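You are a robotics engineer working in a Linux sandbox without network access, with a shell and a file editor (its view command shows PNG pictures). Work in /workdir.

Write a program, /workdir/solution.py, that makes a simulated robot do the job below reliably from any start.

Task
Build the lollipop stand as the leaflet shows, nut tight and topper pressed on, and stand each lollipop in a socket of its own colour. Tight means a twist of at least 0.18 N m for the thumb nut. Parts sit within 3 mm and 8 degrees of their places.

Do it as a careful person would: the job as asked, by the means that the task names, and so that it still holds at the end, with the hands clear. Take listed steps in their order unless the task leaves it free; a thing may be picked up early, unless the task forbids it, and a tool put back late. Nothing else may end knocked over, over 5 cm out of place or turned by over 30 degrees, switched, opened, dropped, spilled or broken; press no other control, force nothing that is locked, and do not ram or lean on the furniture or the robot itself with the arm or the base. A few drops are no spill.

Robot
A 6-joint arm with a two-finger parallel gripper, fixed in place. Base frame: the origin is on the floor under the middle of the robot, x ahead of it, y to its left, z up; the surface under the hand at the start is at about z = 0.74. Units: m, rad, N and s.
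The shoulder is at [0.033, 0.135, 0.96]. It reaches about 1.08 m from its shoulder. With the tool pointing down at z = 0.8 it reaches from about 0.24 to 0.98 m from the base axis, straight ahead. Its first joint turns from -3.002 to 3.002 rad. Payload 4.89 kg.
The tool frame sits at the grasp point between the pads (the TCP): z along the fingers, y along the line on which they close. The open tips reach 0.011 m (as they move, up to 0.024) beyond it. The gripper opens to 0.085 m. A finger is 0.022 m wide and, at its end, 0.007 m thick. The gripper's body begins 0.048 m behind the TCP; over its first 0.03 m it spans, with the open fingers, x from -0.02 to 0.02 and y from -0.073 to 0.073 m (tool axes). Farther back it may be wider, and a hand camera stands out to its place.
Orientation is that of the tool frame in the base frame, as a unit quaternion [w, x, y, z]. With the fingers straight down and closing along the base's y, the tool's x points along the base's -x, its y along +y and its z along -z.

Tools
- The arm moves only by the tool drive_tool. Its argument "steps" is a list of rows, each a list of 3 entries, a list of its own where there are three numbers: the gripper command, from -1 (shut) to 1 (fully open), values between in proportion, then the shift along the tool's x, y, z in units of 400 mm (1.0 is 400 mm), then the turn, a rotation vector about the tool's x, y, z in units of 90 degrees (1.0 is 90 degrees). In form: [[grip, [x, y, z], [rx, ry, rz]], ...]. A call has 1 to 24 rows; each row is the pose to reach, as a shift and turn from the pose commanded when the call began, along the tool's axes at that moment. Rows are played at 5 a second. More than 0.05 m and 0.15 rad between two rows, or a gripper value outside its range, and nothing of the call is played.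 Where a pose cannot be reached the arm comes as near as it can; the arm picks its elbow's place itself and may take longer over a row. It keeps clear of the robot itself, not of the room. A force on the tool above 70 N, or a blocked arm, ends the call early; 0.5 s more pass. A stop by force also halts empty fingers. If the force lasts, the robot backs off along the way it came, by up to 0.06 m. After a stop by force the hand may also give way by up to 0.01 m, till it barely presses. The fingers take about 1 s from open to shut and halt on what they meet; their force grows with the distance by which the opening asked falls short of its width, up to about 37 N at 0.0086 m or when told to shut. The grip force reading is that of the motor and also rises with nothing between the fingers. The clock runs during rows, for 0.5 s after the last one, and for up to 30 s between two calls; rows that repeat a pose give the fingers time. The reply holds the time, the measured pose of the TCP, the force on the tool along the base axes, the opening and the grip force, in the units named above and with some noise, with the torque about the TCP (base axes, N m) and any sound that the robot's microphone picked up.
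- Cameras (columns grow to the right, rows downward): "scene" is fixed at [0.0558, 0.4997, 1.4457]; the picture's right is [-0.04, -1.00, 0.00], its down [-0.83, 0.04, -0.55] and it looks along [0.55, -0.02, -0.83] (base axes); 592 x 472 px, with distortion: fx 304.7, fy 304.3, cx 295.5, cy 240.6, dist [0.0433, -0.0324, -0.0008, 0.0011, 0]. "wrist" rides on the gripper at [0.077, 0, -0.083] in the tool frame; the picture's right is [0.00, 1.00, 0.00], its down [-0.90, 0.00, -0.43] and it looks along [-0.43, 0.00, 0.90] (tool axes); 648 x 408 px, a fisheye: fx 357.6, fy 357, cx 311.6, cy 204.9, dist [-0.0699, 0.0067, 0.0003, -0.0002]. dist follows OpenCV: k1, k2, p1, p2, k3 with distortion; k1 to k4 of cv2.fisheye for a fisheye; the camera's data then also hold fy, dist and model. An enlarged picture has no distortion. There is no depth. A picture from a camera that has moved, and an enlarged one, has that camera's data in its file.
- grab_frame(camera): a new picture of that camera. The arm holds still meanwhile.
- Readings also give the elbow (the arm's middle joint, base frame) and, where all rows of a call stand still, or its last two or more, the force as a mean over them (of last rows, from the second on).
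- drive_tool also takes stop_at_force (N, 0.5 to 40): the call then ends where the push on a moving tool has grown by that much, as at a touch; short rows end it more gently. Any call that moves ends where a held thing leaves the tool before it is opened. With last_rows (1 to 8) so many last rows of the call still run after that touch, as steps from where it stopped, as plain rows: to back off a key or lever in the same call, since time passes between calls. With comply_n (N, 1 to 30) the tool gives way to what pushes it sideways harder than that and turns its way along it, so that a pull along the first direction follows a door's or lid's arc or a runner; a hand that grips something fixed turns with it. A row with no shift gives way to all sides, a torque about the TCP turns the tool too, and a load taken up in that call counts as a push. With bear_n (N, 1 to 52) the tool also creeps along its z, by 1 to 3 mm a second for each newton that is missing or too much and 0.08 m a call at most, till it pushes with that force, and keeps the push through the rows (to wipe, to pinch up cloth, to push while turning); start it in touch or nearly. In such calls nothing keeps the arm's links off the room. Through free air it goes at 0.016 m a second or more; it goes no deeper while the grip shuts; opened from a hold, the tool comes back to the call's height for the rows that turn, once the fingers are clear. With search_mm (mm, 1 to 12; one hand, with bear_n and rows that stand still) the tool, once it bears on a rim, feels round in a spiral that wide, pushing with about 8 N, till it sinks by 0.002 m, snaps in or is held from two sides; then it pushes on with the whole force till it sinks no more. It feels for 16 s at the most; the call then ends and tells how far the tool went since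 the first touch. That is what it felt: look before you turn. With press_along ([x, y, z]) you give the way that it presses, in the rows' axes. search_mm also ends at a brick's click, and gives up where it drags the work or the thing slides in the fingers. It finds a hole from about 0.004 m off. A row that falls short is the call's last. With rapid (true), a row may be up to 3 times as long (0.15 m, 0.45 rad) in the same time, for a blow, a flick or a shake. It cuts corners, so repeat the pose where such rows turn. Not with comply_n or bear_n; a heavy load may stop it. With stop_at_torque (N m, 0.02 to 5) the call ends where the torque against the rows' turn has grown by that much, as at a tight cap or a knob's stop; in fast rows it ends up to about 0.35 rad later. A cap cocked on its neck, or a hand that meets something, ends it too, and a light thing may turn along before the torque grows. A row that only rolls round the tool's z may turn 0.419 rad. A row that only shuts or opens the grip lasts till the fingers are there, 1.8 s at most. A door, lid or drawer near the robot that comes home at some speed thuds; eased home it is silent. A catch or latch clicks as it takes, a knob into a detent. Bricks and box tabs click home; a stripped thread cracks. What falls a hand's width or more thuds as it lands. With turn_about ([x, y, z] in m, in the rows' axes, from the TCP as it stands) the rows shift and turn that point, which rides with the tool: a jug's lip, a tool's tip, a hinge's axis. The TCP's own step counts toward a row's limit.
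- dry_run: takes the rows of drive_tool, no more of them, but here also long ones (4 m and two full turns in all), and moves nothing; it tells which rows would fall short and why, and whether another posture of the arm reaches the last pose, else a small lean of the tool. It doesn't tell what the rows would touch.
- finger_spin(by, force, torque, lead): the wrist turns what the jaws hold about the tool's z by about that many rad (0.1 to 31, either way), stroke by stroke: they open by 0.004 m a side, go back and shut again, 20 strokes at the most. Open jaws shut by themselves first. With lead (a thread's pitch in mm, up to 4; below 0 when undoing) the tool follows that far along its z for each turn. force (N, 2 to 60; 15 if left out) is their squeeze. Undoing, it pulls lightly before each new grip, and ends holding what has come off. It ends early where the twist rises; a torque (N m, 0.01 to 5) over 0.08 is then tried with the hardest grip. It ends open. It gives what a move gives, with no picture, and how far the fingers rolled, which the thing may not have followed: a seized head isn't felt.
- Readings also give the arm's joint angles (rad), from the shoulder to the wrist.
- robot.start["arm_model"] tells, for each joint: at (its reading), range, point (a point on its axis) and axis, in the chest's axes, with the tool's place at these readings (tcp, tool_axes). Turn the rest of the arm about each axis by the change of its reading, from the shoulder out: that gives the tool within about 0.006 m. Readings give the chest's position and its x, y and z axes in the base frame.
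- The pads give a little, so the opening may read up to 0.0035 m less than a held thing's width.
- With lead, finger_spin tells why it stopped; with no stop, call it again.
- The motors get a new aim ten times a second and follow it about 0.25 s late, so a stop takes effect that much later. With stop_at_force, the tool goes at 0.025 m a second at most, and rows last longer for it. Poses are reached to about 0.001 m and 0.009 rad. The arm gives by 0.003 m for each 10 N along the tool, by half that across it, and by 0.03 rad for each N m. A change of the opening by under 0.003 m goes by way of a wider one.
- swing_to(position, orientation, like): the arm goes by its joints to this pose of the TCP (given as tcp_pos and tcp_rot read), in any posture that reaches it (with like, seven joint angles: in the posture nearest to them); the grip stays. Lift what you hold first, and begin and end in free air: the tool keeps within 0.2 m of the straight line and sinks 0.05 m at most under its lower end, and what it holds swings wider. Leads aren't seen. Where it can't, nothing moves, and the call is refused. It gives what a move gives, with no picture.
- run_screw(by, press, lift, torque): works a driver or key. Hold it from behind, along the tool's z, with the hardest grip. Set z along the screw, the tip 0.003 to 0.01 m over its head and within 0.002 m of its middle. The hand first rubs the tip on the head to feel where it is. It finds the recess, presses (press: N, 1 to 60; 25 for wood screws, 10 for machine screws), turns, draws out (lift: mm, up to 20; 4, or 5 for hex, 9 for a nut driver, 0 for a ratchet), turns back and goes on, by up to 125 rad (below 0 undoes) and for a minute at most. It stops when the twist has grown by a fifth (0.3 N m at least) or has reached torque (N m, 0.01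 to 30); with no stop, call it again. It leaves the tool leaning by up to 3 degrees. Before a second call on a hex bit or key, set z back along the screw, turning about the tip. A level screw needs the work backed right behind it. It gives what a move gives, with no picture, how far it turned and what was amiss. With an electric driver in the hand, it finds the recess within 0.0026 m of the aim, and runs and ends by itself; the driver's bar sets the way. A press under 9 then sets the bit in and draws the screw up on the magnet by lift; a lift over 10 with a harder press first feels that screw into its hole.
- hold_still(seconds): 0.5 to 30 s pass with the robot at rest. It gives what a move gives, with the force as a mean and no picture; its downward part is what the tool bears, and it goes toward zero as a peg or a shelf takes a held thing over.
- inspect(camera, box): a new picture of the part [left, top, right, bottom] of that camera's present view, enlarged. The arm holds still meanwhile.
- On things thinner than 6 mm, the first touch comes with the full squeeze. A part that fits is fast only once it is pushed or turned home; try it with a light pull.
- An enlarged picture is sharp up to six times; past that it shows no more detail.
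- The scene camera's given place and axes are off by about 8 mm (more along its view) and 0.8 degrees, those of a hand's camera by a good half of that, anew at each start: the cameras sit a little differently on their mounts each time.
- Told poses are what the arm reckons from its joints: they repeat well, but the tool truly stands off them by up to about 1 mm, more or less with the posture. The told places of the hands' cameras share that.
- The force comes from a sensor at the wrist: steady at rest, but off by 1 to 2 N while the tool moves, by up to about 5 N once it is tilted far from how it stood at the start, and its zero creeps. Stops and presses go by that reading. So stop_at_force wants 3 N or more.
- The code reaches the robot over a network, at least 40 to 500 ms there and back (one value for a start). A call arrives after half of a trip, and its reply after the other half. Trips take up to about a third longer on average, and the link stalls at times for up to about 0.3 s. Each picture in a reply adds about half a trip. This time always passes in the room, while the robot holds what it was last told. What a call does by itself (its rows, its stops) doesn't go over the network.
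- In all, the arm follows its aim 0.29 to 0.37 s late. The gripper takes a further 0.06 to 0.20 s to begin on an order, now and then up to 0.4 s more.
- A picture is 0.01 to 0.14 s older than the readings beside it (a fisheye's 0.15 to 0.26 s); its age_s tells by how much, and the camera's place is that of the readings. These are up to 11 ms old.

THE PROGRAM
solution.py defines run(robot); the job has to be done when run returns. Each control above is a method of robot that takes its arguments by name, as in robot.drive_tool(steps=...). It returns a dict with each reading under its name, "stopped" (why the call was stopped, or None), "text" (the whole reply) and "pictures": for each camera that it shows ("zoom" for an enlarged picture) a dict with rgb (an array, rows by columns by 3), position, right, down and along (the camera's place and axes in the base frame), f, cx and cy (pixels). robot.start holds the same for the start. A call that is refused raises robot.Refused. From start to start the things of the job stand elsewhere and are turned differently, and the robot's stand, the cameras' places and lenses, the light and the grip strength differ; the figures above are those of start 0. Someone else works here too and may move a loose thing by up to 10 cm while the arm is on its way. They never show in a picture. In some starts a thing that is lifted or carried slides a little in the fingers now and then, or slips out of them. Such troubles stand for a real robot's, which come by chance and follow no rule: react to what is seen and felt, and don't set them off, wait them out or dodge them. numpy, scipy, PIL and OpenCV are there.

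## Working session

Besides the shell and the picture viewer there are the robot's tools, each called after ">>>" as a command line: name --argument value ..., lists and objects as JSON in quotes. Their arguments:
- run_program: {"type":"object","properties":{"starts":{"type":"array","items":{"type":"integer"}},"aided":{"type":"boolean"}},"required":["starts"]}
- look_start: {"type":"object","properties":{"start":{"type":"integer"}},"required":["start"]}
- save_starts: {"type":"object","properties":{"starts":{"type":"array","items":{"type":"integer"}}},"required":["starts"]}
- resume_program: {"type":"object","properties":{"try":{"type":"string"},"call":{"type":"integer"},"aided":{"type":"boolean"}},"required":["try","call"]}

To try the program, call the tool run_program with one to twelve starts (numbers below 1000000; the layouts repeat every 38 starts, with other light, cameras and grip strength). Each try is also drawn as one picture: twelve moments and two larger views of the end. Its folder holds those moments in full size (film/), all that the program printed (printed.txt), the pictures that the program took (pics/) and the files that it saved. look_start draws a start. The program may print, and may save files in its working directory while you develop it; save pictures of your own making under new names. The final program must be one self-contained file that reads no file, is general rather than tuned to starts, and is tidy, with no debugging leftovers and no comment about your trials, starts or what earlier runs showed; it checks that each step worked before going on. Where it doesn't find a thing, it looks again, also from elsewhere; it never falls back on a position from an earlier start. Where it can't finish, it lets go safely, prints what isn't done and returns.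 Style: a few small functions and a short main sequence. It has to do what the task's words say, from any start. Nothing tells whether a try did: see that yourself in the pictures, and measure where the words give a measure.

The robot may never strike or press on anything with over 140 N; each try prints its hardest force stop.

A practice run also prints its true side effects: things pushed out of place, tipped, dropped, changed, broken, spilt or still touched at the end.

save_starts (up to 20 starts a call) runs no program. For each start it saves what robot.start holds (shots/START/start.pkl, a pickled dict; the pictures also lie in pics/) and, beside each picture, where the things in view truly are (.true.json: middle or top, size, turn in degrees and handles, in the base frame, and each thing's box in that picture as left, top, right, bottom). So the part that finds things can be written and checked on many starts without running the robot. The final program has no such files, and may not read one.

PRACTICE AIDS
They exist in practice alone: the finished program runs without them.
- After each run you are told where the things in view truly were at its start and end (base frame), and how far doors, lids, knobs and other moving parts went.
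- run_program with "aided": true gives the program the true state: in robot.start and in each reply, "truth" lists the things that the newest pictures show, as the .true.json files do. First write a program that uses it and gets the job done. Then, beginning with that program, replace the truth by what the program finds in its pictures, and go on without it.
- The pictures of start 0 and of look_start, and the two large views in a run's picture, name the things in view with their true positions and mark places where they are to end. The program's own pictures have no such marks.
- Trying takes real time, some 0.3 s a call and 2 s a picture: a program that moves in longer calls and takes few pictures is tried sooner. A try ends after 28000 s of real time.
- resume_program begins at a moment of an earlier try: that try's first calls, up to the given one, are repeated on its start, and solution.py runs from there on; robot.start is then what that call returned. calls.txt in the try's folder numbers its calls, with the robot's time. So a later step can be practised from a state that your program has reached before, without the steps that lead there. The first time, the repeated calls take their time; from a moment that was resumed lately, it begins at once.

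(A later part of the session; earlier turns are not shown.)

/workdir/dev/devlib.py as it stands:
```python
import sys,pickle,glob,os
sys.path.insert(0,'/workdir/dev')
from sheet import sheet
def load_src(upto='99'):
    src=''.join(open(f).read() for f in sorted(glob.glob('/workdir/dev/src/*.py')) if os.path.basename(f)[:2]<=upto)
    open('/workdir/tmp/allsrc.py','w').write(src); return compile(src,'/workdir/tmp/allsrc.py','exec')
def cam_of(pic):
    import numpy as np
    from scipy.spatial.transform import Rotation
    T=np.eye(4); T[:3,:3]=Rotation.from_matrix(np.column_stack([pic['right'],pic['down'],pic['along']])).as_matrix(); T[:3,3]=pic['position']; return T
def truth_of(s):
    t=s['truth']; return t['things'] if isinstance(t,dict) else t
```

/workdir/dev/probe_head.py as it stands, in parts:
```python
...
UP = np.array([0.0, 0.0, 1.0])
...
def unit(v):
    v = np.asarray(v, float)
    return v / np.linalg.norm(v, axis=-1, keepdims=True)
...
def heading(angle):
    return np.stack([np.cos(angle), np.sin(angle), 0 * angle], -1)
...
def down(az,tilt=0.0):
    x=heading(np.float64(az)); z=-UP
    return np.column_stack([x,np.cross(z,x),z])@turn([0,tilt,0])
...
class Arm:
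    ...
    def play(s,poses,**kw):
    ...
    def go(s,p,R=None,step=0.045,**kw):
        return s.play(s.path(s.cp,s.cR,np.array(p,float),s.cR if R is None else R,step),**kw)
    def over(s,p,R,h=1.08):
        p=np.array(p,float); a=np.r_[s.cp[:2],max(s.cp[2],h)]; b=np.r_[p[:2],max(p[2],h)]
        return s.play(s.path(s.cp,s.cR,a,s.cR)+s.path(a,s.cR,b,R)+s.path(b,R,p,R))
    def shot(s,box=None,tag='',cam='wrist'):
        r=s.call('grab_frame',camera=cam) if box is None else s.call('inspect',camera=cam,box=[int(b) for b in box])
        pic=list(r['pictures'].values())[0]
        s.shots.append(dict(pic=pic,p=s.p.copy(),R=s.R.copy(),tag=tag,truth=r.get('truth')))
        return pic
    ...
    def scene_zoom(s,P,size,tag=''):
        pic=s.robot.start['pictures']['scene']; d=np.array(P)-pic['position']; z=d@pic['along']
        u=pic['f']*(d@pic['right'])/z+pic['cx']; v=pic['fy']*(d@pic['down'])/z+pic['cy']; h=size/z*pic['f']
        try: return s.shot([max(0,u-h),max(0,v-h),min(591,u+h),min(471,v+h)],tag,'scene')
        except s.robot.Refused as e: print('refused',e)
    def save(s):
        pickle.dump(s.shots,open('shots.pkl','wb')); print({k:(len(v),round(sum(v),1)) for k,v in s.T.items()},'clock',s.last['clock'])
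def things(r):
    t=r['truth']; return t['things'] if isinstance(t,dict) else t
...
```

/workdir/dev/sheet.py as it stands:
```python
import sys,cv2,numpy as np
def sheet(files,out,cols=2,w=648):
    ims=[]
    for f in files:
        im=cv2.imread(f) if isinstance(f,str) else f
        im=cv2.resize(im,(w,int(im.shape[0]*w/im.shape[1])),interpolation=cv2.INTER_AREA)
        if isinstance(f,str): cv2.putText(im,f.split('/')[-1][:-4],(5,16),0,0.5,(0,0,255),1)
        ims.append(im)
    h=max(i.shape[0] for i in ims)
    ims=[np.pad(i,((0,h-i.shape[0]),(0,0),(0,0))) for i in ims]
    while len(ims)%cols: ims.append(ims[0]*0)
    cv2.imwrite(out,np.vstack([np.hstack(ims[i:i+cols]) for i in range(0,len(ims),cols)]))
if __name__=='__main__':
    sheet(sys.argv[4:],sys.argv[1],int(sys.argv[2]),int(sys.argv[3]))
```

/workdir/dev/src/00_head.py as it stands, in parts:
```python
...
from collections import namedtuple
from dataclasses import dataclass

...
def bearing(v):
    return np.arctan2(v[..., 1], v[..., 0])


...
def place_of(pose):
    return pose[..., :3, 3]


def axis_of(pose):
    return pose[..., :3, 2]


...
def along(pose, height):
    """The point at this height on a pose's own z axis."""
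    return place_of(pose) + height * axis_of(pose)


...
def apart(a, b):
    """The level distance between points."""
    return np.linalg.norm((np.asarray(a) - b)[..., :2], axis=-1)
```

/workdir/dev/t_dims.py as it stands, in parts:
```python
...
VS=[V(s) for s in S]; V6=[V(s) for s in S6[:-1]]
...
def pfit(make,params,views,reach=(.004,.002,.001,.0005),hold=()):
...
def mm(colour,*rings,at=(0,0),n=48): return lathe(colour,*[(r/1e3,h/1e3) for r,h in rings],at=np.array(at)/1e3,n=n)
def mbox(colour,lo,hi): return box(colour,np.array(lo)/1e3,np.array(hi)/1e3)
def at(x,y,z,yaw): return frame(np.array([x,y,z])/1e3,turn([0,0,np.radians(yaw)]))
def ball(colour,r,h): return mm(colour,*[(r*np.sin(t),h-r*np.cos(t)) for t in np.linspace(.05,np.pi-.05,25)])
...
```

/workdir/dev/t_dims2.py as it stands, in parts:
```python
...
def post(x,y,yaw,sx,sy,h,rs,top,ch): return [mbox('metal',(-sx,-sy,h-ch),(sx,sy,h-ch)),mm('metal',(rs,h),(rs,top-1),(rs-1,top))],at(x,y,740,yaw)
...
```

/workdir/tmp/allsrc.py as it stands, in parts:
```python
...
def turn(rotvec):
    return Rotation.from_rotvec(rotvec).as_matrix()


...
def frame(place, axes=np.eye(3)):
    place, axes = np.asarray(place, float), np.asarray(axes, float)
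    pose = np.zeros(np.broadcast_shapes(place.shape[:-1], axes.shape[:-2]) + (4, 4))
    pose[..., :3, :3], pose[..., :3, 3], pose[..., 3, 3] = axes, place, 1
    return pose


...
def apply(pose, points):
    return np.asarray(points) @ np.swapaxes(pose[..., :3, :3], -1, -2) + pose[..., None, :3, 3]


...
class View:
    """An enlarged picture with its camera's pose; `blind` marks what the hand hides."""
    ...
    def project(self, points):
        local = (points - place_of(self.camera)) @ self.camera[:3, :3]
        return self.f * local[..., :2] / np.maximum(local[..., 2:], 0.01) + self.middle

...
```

View /workdir/tmp/a.png

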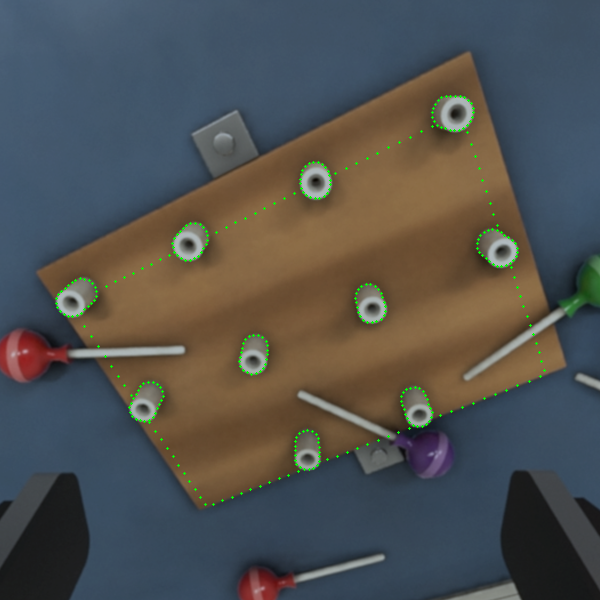

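```bash
cd /workdir
cd dev; python3 - <<'E'
from t_dims import *
def lolly(x,y,z,yaw,pitch):
    sh=[ball('orange',13,0),mm('orange',(13.5,-2.5),(13.5,2.5)),mm('orange',(2.5,-14),(4.7,-23)),mm('white',(2,-23),(2,-80.3),(1.3,-81))]
    return sh,at(x,y,z,yaw)@frame([0,0,0],turn([0,np.radians(pitch),0]))
r=pfit(lolly,dict(x=502+2.5,y=332-33,z=753.5,yaw=-86,pitch=82),[VS[15],VS[6]]+V6[:2])
def rack(x,y,yaw,L,W,th,px,ro,hs):
    sh=[mbox('wood',(-L,-W,0),(L,W,th))]
    for i,j in [(i,-1) for i in(-1.5,-.5,.5,1.5)]+[(i,0) for i in(-1.5,-.5,.5,1.5)]+[(-.5,1),(.5,1)]:
        sh.append(mm('white',(ro,th),(ro,hs),at=(i*px,j*px)))
    return sh,at(x,y,740,yaw)
r=pfit(rack,dict(x=735.4,y=296.5,yaw=-45,L=109,W=79.5,th=8,px=62,ro=6.3,hs=29),[VS[14],VS[6],VS[15]]+V6[:2],reach=(.003,.002,.001))
print(apply(r[1],[[-.031,-.062,.03],[-.093,-.062,.03]])*1e3)
E
```

```text
{'x': 506.15, 'y': 297.43, 'z': 752.93, 'yaw': -84.04, 'pitch': 82.16} med 0.22
{'x': 735.31, 'y': 295.85, 'yaw': -45.09, 'L': 109.32, 'W': 79.27, 'th': 9.2, 'px': 61.89, 'ro': 6.29, 'hs': 29.3} med 0.45
[[669.51 274.04 770.  ]
 [625.74 317.95 770.  ]]
```

```bash
cd /workdir; cat dev/probe_head.py > solution.py; cat >> solution.py <<'E'
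def run(robot):
    a=Arm(robot)
    def gap(w):
        a.grip=w/0.085*2-1; r=a.play([(a.cp,a.cR)]); print('gap',w,r['width'],r['gripper_force'])
    def tr(name): print([ (t['centre'],t['tilt']) for t in things(a.shots[-1]) if t['name']==name and abs(t['centre'][0]-a.p[0])+abs(t['centre'][1]-a.p[1])<.08])
    def st(r): print('  ',r['clock'],r['tcp_pos'],r['contact_force'],r.get('mean force'),r['width'],[l for l in r['text'].split('\n') if not l.startswith(('chest','elbow','joint','tcp_','clock','contact','wrist','width','gripper','mean'))])
    robot.start['pictures']=pickle.load(open('/workdir/shots/0/start.pkl','rb'))['pictures']
    F=np.array([.5516,.4805,.74])
    def hold(P,az,alpha,d):
        R=down(np.radians(az),-np.radians(alpha)); return np.array(P)-d*R[:,2],R
    a.grip=0.064/0.085*2-1
    p,R=hold([.2334,.6951,.800],250,20,.004); a.over(p+[0,0,.06],R,1.05); a.go(p,R,step=.005,stop_at_force=6); gap(0); a.go(p+[0,0,.1])
    p,R=hold(F+[0,0,.194+.052+.008],220,20,.004); a.over(p,R,1.08); a.shot([230,130,390,310],'topper above')
    r=a.go(p-[0,0,.03],R,step=.001,stop_at_force=8); st(r)
    for n in (8,20,35):
        r=a.play([(a.cp,a.cR)]*8,bear_n=n,press_along=(a.cR.T@-UP).tolist()); st(r); a.cp=a.p
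    gap(0.064); a.go(a.cp+[0,0,.06]); a.scene_zoom(F+[0,0,.2],0.06,'topper on'); tr('ball topper')
    # lollipop
    B=np.array([.50615,.29743,.7532]); ax=turn([0,0,np.radians(-84.04)])@turn([0,np.radians(82.16),0])@UP
    s=-ax; y=unit(np.cross(s,UP)); al=np.radians(45); d=.010
    z=turn(-y*al)@s
    if z[2]>s[2]: y=-y; z=turn(-y*al)@s
    x=np.cross(y,z)
    if x@s<0: y=-y; x=-x
    R=np.column_stack([x,y,z]); print('in tool',R.T@s, z)
    a.grip=0.04/0.085*2-1; p=B-d*z
    a.over(p+[0,0,.05],R,1.12); a.shot([200,120,430,330],'lolly hover'); st(a.go(p,R,step=.005,stop_at_force=6)); gap(0); a.go(p+[0,0,.1])
    K=np.array([.6695,.2740,.7693])
    p,R=hold(K+[0,0,.081+.008],180,45,d); a.over(p,R,1.0); a.shot([220,40,410,290],'over rack')
    st(a.go(p-[0,0,.04],R,step=.001,stop_at_force=4)); gap(0.04); a.shot([220,40,410,290],'in rack'); tr('lollipop')
    B=a.cp+d*R[:,2]; print('ball',B)
    a.go(a.cp+[0,0,.04]); p,R=hold(B,180,10,.012); a.go(p+[0,0,.04],R); a.shot([220,40,410,290],'regrip'); st(a.go(p,R,step=.005,stop_at_force=6)); gap(0)
    st(a.go(p+[0,0,.05],R,step=.005))
    K=F+.076*heading(np.radians(-48.))+[0,0,.065]
    p,R=hold(K+[0,0,.081+.008],-48,10,.012); a.over(p,R,1.08); a.shot([220,40,410,290],'over tier')
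    st(a.go(p-[0,0,.04],R,step=.001,stop_at_force=4)); a.scene_zoom(K+[0,0,.08],0.08,'in tier'); gap(0.036); a.go(a.cp+[0,0,.05]); a.shot([220,40,410,290],'in tier'); tr('lollipop')
    a.go(a.cp+[0,0,.15]); a.save()
E
```

```text
(no output)
```

>>> resume_program --try "runs/009_start0" --call 119 --aided true

```text
start 0: the program ran to its end; ended at 483 s after 40 calls; force stops 0; side effects: none; picture: runs/010_start0/film.png
truly, at the start (base frame, m): stand foot middle [0.552, 0.481, 0.837], turned -45.0 degrees; large tier middle [0.368, 0.63, 0.755], turned -41.0 degrees; small tier middle [0.584, 0.728, 0.755], turned -150.0 degrees; short sleeve middle [0.547, 0.86, 0.751], turned -29.0 degrees; long sleeve middle [0.41, 0.459, 0.77], turned -109.0 degrees; collar middle [0.242, 0.865, 0.744], turned -55.0 degrees; lollipop middle [0.788, 0.197, 0.752], turned 20.0 degrees; lollipop middle [0.67, 0.635, 0.748], turned 159.0 degrees; lollipop middle [0.72, 0.489, 0.748], turned -179.0 degrees; lollipop middle [0.895, 0.355, 0.748], turned 33.0 degrees; lollipop middle [0.436, 0.389, 0.748], turned -56.0 degrees; lollipop middle [0.696, 0.405, 0.752], turned -119.0 degrees; lollipop middle [0.658, 0.439, 0.748], turned 131.0 degrees; lollipop middle [0.633, 0.557, 0.748], turned 173.0 degrees; lollipop middle [0.78, 0.351, 0.752], turned 174.0 degrees; lollipop middle [0.502, 0.332, 0.748], turned 4.0 degrees
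truly, at the end (base frame, m): stand foot middle [0.552, 0.481, 0.837], turned -45.0 degrees; large tier middle [0.552, 0.48, 0.795], turned -48.0 degrees; small tier middle [0.552, 0.481, 0.885], turned 131.0 degrees; long sleeve middle [0.552, 0.481, 0.84], turned -113.0 degrees; collar middle [0.552, 0.48, 0.903], turned -91.0 degrees; lollipop middle [0.788, 0.197, 0.752], turned 20.0 degrees; lollipop middle [0.67, 0.635, 0.748], turned 159.0 degrees; lollipop middle [0.72, 0.489, 0.748], turned -179.0 degrees; lollipop middle [0.895, 0.355, 0.748], turned 33.0 degrees; lollipop middle [0.436, 0.389, 0.748], turned -56.0 degrees; lollipop middle [0.696, 0.405, 0.752], turned -119.0 degrees; lollipop middle [0.658, 0.439, 0.748], turned 131.0 degrees; lollipop middle [0.633, 0.557, 0.748], turned 173.0 degrees; lollipop middle [0.78, 0.351, 0.752], turned 174.0 degrees; lollipop middle [0.413, 0.332, 0.749], turned 77.0 degrees; thumb nut middle [0.552, 0.481, 0.914], turned 143.0 degrees
 line, as far along as the tool got"]
   418.7 [0.5507, 0.4797, 0.9814] [-3.3, -0.8, 7.7] [-3.31, -0.96, 7.0] 0.0471 []
   421.1 [0.5507, 0.4797, 0.9814] [-4.6, -1.0, 19.1] [-4.45, -1.02, 18.14] 0.0471 []
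   423.5 [0.5507, 0.4798, 0.9813] [-3.7, -1.7, 35.3] [-4.6, -1.72, 32.82] 0.0471 []
gap 0.064 0.0644 0.1
[([0.552, 0.481, 0.963], 0)]
in tool [ 7.07106781e-01 -1.12930825e-17  7.07106781e-01] [-0.06272027  0.60077781 -0.79695181]
STOP clock: 437.2 | tcp_pos: [0.5063, 0.2916, 0.7645] | tcp_rot: [-0.237, 0.636, 0.703, 0.212] | contact_force: [-2.0, -0.4, 2.3] | wrist_torque: [-0.02, -0.24, -0.09] | width: 0.0405 | gripper_force: 0.0 | joint angles: [0.026, 0.534, 0.0, 2.218, 2.695, 0.927, 1.48] | elbow: [0.2759, 0.0131, 1.3261] | joints allow a turn about the tool's z of: [1.571, -4.538] | chest position: [0.0001, -0.0, 0.96] | chest axes: [[1.0, 0.0, 0.0], [0.0, 1.0, 0.0], [0.0, 0.0, 1.0]] | stopped in row 9: the force on the tool changed by as much as was asked; the commanded pose now lies on the row's line, as far along as the tool got
   437.2 [0.5063, 0.2916, 0.7645] [-2.0, -0.4, 2.3] None 0.0405 ["stopped in row 9: the force on the tool changed by as much as was asked; the commanded pose now lies on the row's line, as far along as the tool got"]
gap 0 0.0256 36.7
STOP clock: 448.8 | tcp_pos: [0.6617, 0.2734, 0.8577] | tcp_rot: [0.383, 0.0, 0.924, -0.001] | contact_force: [1.0, -0.5, 2.9] | wrist_torque: [0.07, 0.37, 0.02] | width: 0.0256 | gripper_force: 37.5 | joint angles: [0.3, 0.607, 0.0, 2.066, 3.438, 1.782, 0.215] | elbow: [0.29, 0.079, 1.3088] | joints allow a turn about the tool's z of: [2.793, -3.142] | chest position: [0.0001, -0.0, 0.96] | chest axes: [[1.0, 0.0, 0.0], [0.0, 1.0, 0.0], [0.0, 0.0, 1.0]] | stopped in row 11: the force on the tool changed by as much as was asked; the commanded pose now lies on the row's line, as far along as the tool got
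   448.8 [0.6617, 0.2734, 0.8577] [1.0, -0.5, 2.9] None 0.0256 ["stopped in row 11: the force on the tool changed by as much as was asked; the commanded pose now lies on the row's line, as far along as the tool got"]
gap 0.04 0.0401 0.1
[]
ball [0.66877107 0.2734     0.85062893]
   456.5 [0.6671, 0.2733, 0.8626] [-0.6, 0.0, 1.1] None 0.0401 []
gap 0 0.0 28.8
   461.1 [0.6666, 0.2732, 0.9122] [-0.5, -0.8, 1.1] None 0.0 []
   477.7 [0.6046, 0.4225, 0.866] [-1.3, -0.3, 1.0] None 0.0 []
gap 0.036 0.0359 0.0
[([0.658, 0.439, 0.748], 82)]
{'drive_tool': (31, 69.2), 'inspect': (9, 12.9)} clock 482.6
```

```bash
cd /workdir/dev; head -8 ../runs/010_start0/printed.txt | cut -c1-200; python3 -c "
import pickle,numpy as np
from sheet import sheet
s=pickle.load(open('../runs/010_start0/shots.pkl','rb'))
print([x['tag'] for x in s])
sheet([x['pic']['rgb'][:,:,::-1].copy() for x in s[:6]],'../tmp/a.png',3,520)
"
```

```text
gap 0 0.0471 35.5
STOP clock: 416.3 | tcp_pos: [0.5506, 0.4797, 0.9815] | tcp_rot: [0.164, -0.339, 0.924, 0.062] | contact_force: [0.1, -0.5, 2.3] | wrist_torque: [0.06, 0.09, 0.05] | width: 0.0471 | gripper_force: 35.
   416.3 [0.5506, 0.4797, 0.9815] [0.1, -0.5, 2.3] None 0.0471 ['heard: snap', "stopped in row 21: the force on the tool changed by as much as was asked; the commanded pose now lies on the row's line,
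   418.7 [0.5507, 0.4797, 0.9814] [-3.3, -0.8, 7.7] [-3.31, -0.96, 7.0] 0.0471 []
   421.1 [0.5507, 0.4797, 0.9814] [-4.6, -1.0, 19.1] [-4.45, -1.02, 18.14] 0.0471 []
   423.5 [0.5507, 0.4798, 0.9813] [-3.7, -1.7, 35.3] [-4.6, -1.72, 32.82] 0.0471 []
gap 0.064 0.0644 0.1
[([0.552, 0.481, 0.963], 0)]
['topper above', 'topper on', 'lolly hover', 'over rack', 'in rack', 'regrip', 'over tier', 'in tier', 'in tier']
```

View /workdir/tmp/a.png

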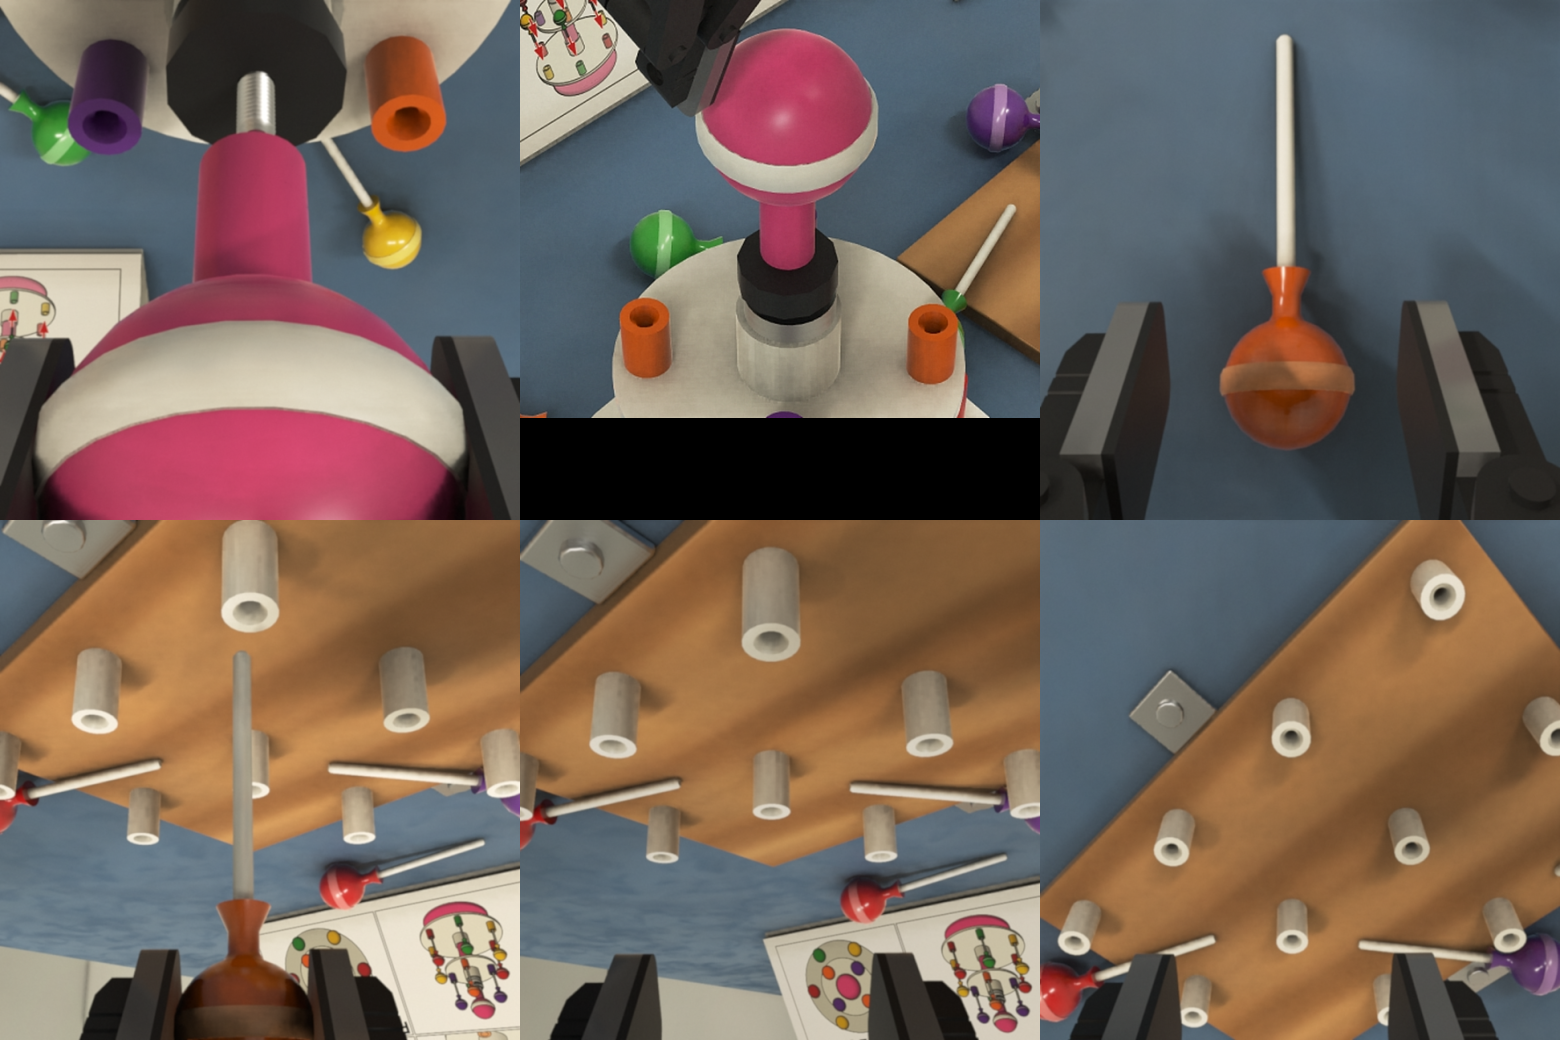

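```bash
cd /workdir
cat > dev/src/10_models.py <<'E'

# ---------------------------------------------------------------- the parts

Piece = namedtuple("Piece", "colour points")  # convex; one without a colour only hides and obstructs


def lathe(colour, *rings, at=(0, 0), sides=40):
    """A round piece from pairs of radius and height. Pieces are given in mm."""
    circle = heading(np.arange(sides) * 2 * np.pi / sides)
    return Piece(colour, np.concatenate([r * circle + [at[0], at[1], h] for r, h in rings]) / 1000)


def ball(colour, radius, height):
    return lathe(colour, *[(radius * np.sin(a), height - radius * np.cos(a)) for a in np.linspace(0.1, 3.04, 17)])


def block(colour, xs, ys, zs):
    return Piece(colour, np.array(list(product(xs, ys, zs))) / 1000)


@dataclass(eq=False)
class Kind:
    name: str
    shape: list
    colour: str = None  # it is first spotted as a round patch of this colour ...
    radius: float = 0  # ... and this radius, ...
    middle: float = 0  # ... at this height on its axis
    width: float = 0  # between the pads, ...
    grip: float = 0  # ... at this height on its axis
    lying: tuple = None  # the tilt of its axis and the height of its middle when it lies on its side
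    keyed: bool = False  # its turn about its axis matters, up to half a turn
    sockets: tuple = ()  # colour and mouth of each
    count: int = 1


@dataclass(eq=False)
class Thing:
    kind: Kind
    pose: np.ndarray
    score: float = 1.0

    @property
    def middle(self):
        return along(self.pose, self.kind.middle)

    @property
    def pieces(self):
        return [Piece(piece.colour, apply(self.pose, piece.points)) for piece in self.kind.shape]


def tier(name, radius, ring, first, colours):
    spots = ring * heading(np.radians(first) + np.arange(2 * len(colours)) * np.pi / len(colours))
    shape = [lathe("white", (radius, 0), (radius, 5), sides=96), lathe(None, (16, 5), (16, 30)),
             block("hole", (-7.5, 7.5), (-4.5, 4.5), (30,))]
    shape += [lathe(colour, (7.2, 5), (7.2, 25), at=spot) for colour, spot in zip(2 * colours, spots)]
    return Kind(name, shape, "white", radius / 1000, 0.005, 0.032, 0.021, keyed=True,
                sockets=tuple(zip(2 * colours, spots / 1000 + 0.025 * UP)))


def sleeve(name, length, grip):
    shape = [lathe("pink", (13.5, 0), (13.5, length)), lathe("hole", (8.5, length))]
    return Kind(name, shape, "pink", 0.0135, length / 2000, 0.027, grip, (np.pi / 2, 0.0135))


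def lollipop(colour):
    shape = [ball(colour, 13, 81), lathe(colour, (4.7, 58), (2.5, 67)), lathe("white", (1.3, 0), (2, 0.7), (2, 58))]
    return Kind(colour + " lollipop", shape, colour, 0.013, 0.081, 0.027, 0.081, (1.434, 0.0132), count=2)


def rack():
    spots = 62 * np.array([(x, y, 0) for y in (-1, 0, 1) for x in (-1.5, -0.5, 0.5, 1.5) if y < 1 or abs(x) < 1])
    shape = [block("wood", (-109, 109), (-79.5, 79.5), (0, 8)), block(None, (-14, 14), (-104, 104), (0, 6))]
    shape += [lathe("white", (6.3, 8), (6.3, 29.5), at=spot) for spot in spots]
    return Kind("rack", shape, sockets=tuple(("white", spot / 1000 + 0.0295 * UP) for spot in spots))


DISC = lathe("pink", (70, 2), (70, 8.5), (69.55, 9.55), (68.5, 10), sides=96)
POST = [block("metal", (-7, 7), (-4, 4), (18, 158.5)), lathe("metal", (3, 160), (3, 193), (2, 194))]
FOOT = Kind("foot", [DISC] + POST, "pink", 0.07, 0.01, keyed=True)
SHORT_SLEEVE = sleeve("short sleeve", 22, 0.013)
LONG_SLEEVE = sleeve("long sleeve", 60, 0.036)
LARGE_TIER = tier("large tier", 88, 76, 0, ["red", "yellow", "green"])
SMALL_TIER = tier("small tier", 55, 44, 45, ["purple", "orange"])
COLLAR = Kind("collar", [lathe("steel", (14, 0), (14, 8)), lathe("hole", (3.5, 8))],
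              "steel", 0.014, 0.004, 0.028, 0.006, (np.pi / 2, 0.014))
NUT = Kind("thumb nut", [lathe("black", (14.8, 0), (14.8, 14)), lathe("hole", (3.27, 14))],
           "black", 0.015, 0.007, 0.0295, 0.008, (np.pi / 2, 0.015))
TOPPER = Kind("topper", [ball("pink", 24, 52), lathe("white", (25.2, 48.5), (25.2, 55.5)), lathe("pink", (8, 0), (8, 30))],
              "pink", 0.024, 0.052, 0.048, 0.052, (1.27, 0.024))
LOLLIPOPS = {colour: lollipop(colour) for colour in ("green", "yellow", "red", "orange", "purple")}
RACK = rack()
TRAY = Kind("tray", [block("wood", (-137, 137), (-25.5, 25.5), (0, 8)), block(None, (-160, 160), (-14, 14), (0, 6)),
                     block(None, (-118, 118), (-9, 9), (0, 15))])
LEAFLET = Kind("leaflet", [Piece("white", np.array(
    [(x, y, z) for x in (-0.218, 0.218) for y, z in ((0, 0), (0.097, 0.266), (0.194, 0))]))])

# The leaflet's order, with the height above the table at which each part comes to rest on the post.
STACK = {SHORT_SLEEVE: 0.018, LARGE_TIER: 0.04, LONG_SLEEVE: 0.07, SMALL_TIER: 0.13, COLLAR: 0.16, NUT: 0.174,
         TOPPER: 0.185}
LOOSE = list(STACK) + list(LOLLIPOPS.values())
POST_TOP, STUD_TOP, NUT_TIGHT, SOCKET_DEPTH = 0.16, 0.194, 0.1675, 0.02


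# ---------------------------------------------------------------- the arm and the hand

SHOULDER = np.array([0.06, 0.0, 0.96])
UPPER_ARM, FOREARM, WRIST_SIDE, WRIST_LINK, HAND = 0.425, 0.392, 0.134, 0.100, 0.2418
FULL_GAP, PAD_HALF = 0.085, 0.011

Posture = namedtuple("Posture", "reach span roll joints")


def wrist_axes(place, z):
    """The wrist's centre from the shoulder, the arm's outward direction, and that of the last link."""
    wrist = place - HAND * z - SHOULDER
    pan = bearing(wrist) - np.arcsin(WRIST_SIDE / np.maximum(apart(wrist, 0), WRIST_SIDE))
    return wrist, heading(pan), unit(np.cross(z, heading(pan + np.pi / 2)))


def posture(tool):
    """How far the arm stretches for a tool pose, its last joint's angle, and where its wrist joints lie."""
    wrist, out, link = wrist_axes(place_of(tool), axis_of(tool))
    bend = wrist - WRIST_LINK * link
    span = (bend * out).sum(-1)
    roll = np.arctan2((tool[..., :3, 1] * link).sum(-1), -(tool[..., :3, 0] * link).sum(-1))
    joints = np.stack([wrist + 0.05 * axis_of(tool), wrist, bend, span[..., None] * out + bend * UP], -2)
    return Posture(np.hypot(span, bend[..., 2]), span, roll, joints + SHOULDER)


def tool_pose(place, z, roll):
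    """The tool pose with this direction of the fingers and this angle of the last joint."""
    link = wrist_axes(place, z)[2]
    x = -np.cos(roll)[..., None] * link - np.sin(roll)[..., None] * np.cross(z, link)
    return frame(place, np.stack([x, np.cross(z, x), np.broadcast_to(z, x.shape)], -1))


def tip_reach(gap):
    """How far the fingertips stand out beyond the TCP."""
    return np.sqrt(0.0574 ** 2 - (gap / 2 - 0.0057) ** 2) - 0.033


def loft(*ends):
    """The corners of a solid between two rectangles, each as (x from, x to, y from, y to, z) in mm."""
    return np.array([[[(x, y, end[4]) for y in end[2:4]] for x in end[:2]] for end in ends]) / 1000


def finger_solids(gap):
    y, z = 500 * gap, 1000 * tip_reach(gap)
    cuts = [(-11, 11, y, y + 7.5, z), (-11, 11, y, y + 13, z - 9), (-11, 11, y, y + 14, z - 30),
            (-11, 11, y, y + 20, z - 38)]
    finger = [loft(a, b) for a, b in zip(cuts, cuts[1:])]
    finger.append(loft((-19.5, 19.5, y + 1, y + 30, z - 39), (-19.5, 19.5, 6, 74, -70)))
    return finger + [solid * [1, -1, 1] for solid in finger]


BODY_SOLIDS = [loft((-20, 20, -70, 70, -62), (-20, 20, -70, 70, -95)),
               loft((-32, 32, -38, 38, -68), (-42, 42, -42, 42, -150)),
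               loft((-57, -35, -24, 24, -88), (-57, -35, -24, 24, -135))]
CAMERA_SOLIDS = [loft((63, 103, -17, 17, -76), (63, 103, -17, 17, -118)),
                 loft((35, 70, -9, 9, -88), (35, 70, -9, 9, -112))]
E
sed -i 's/^from dataclasses import dataclass$/from dataclasses import dataclass\nfrom functools import lru_cache\nfrom itertools import product/' dev/src/00_head.py
cd dev; cat > t_hand.py <<'E'
from devlib import *
exec(load_src('20'))
fix,P0,bal=pickle.load(open('../tmp/cal006.pkl','rb'))[0]
S=pickle.load(open('../runs/007_start0/shots.pkl','rb')); S2=pickle.load(open('../runs/010_start0/shots.pkl','rb'))
ims=[]
for s,g in ((S[0],.035),(S[1],.035),(S[20],.0296),(S[5],.04),(S[4],.0268),(S[13],.0319),(S[7],.0319),(S2[2],.04)):
    wrist=s['pic']['rgb'].shape[0]==648
    v=View(s['pic'],cam_of(s['pic'])@(fix if wrist else np.eye(4)),bal); im=(255*(s['pic']['rgb'][:,:,::-1]/255.)**.55).astype('u1').copy()
    T=frame(s['p'],s['R'])
    for k,so in enumerate(finger_solids(g)+BODY_SOLIDS+([] if wrist else CAMERA_SOLIDS)):
        cv2.polylines(im,[cv2.convexHull(v.project(apply(T,so.reshape(-1,3))).clip(-5000,5000).astype('i4'))],True,(0,255,0) if k<8 else (0,0,255),1)
    ims.append(im)
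sheet(ims,'../tmp/a.png',4,480)
E
python3 t_hand.py
```

```text
(no output)
```

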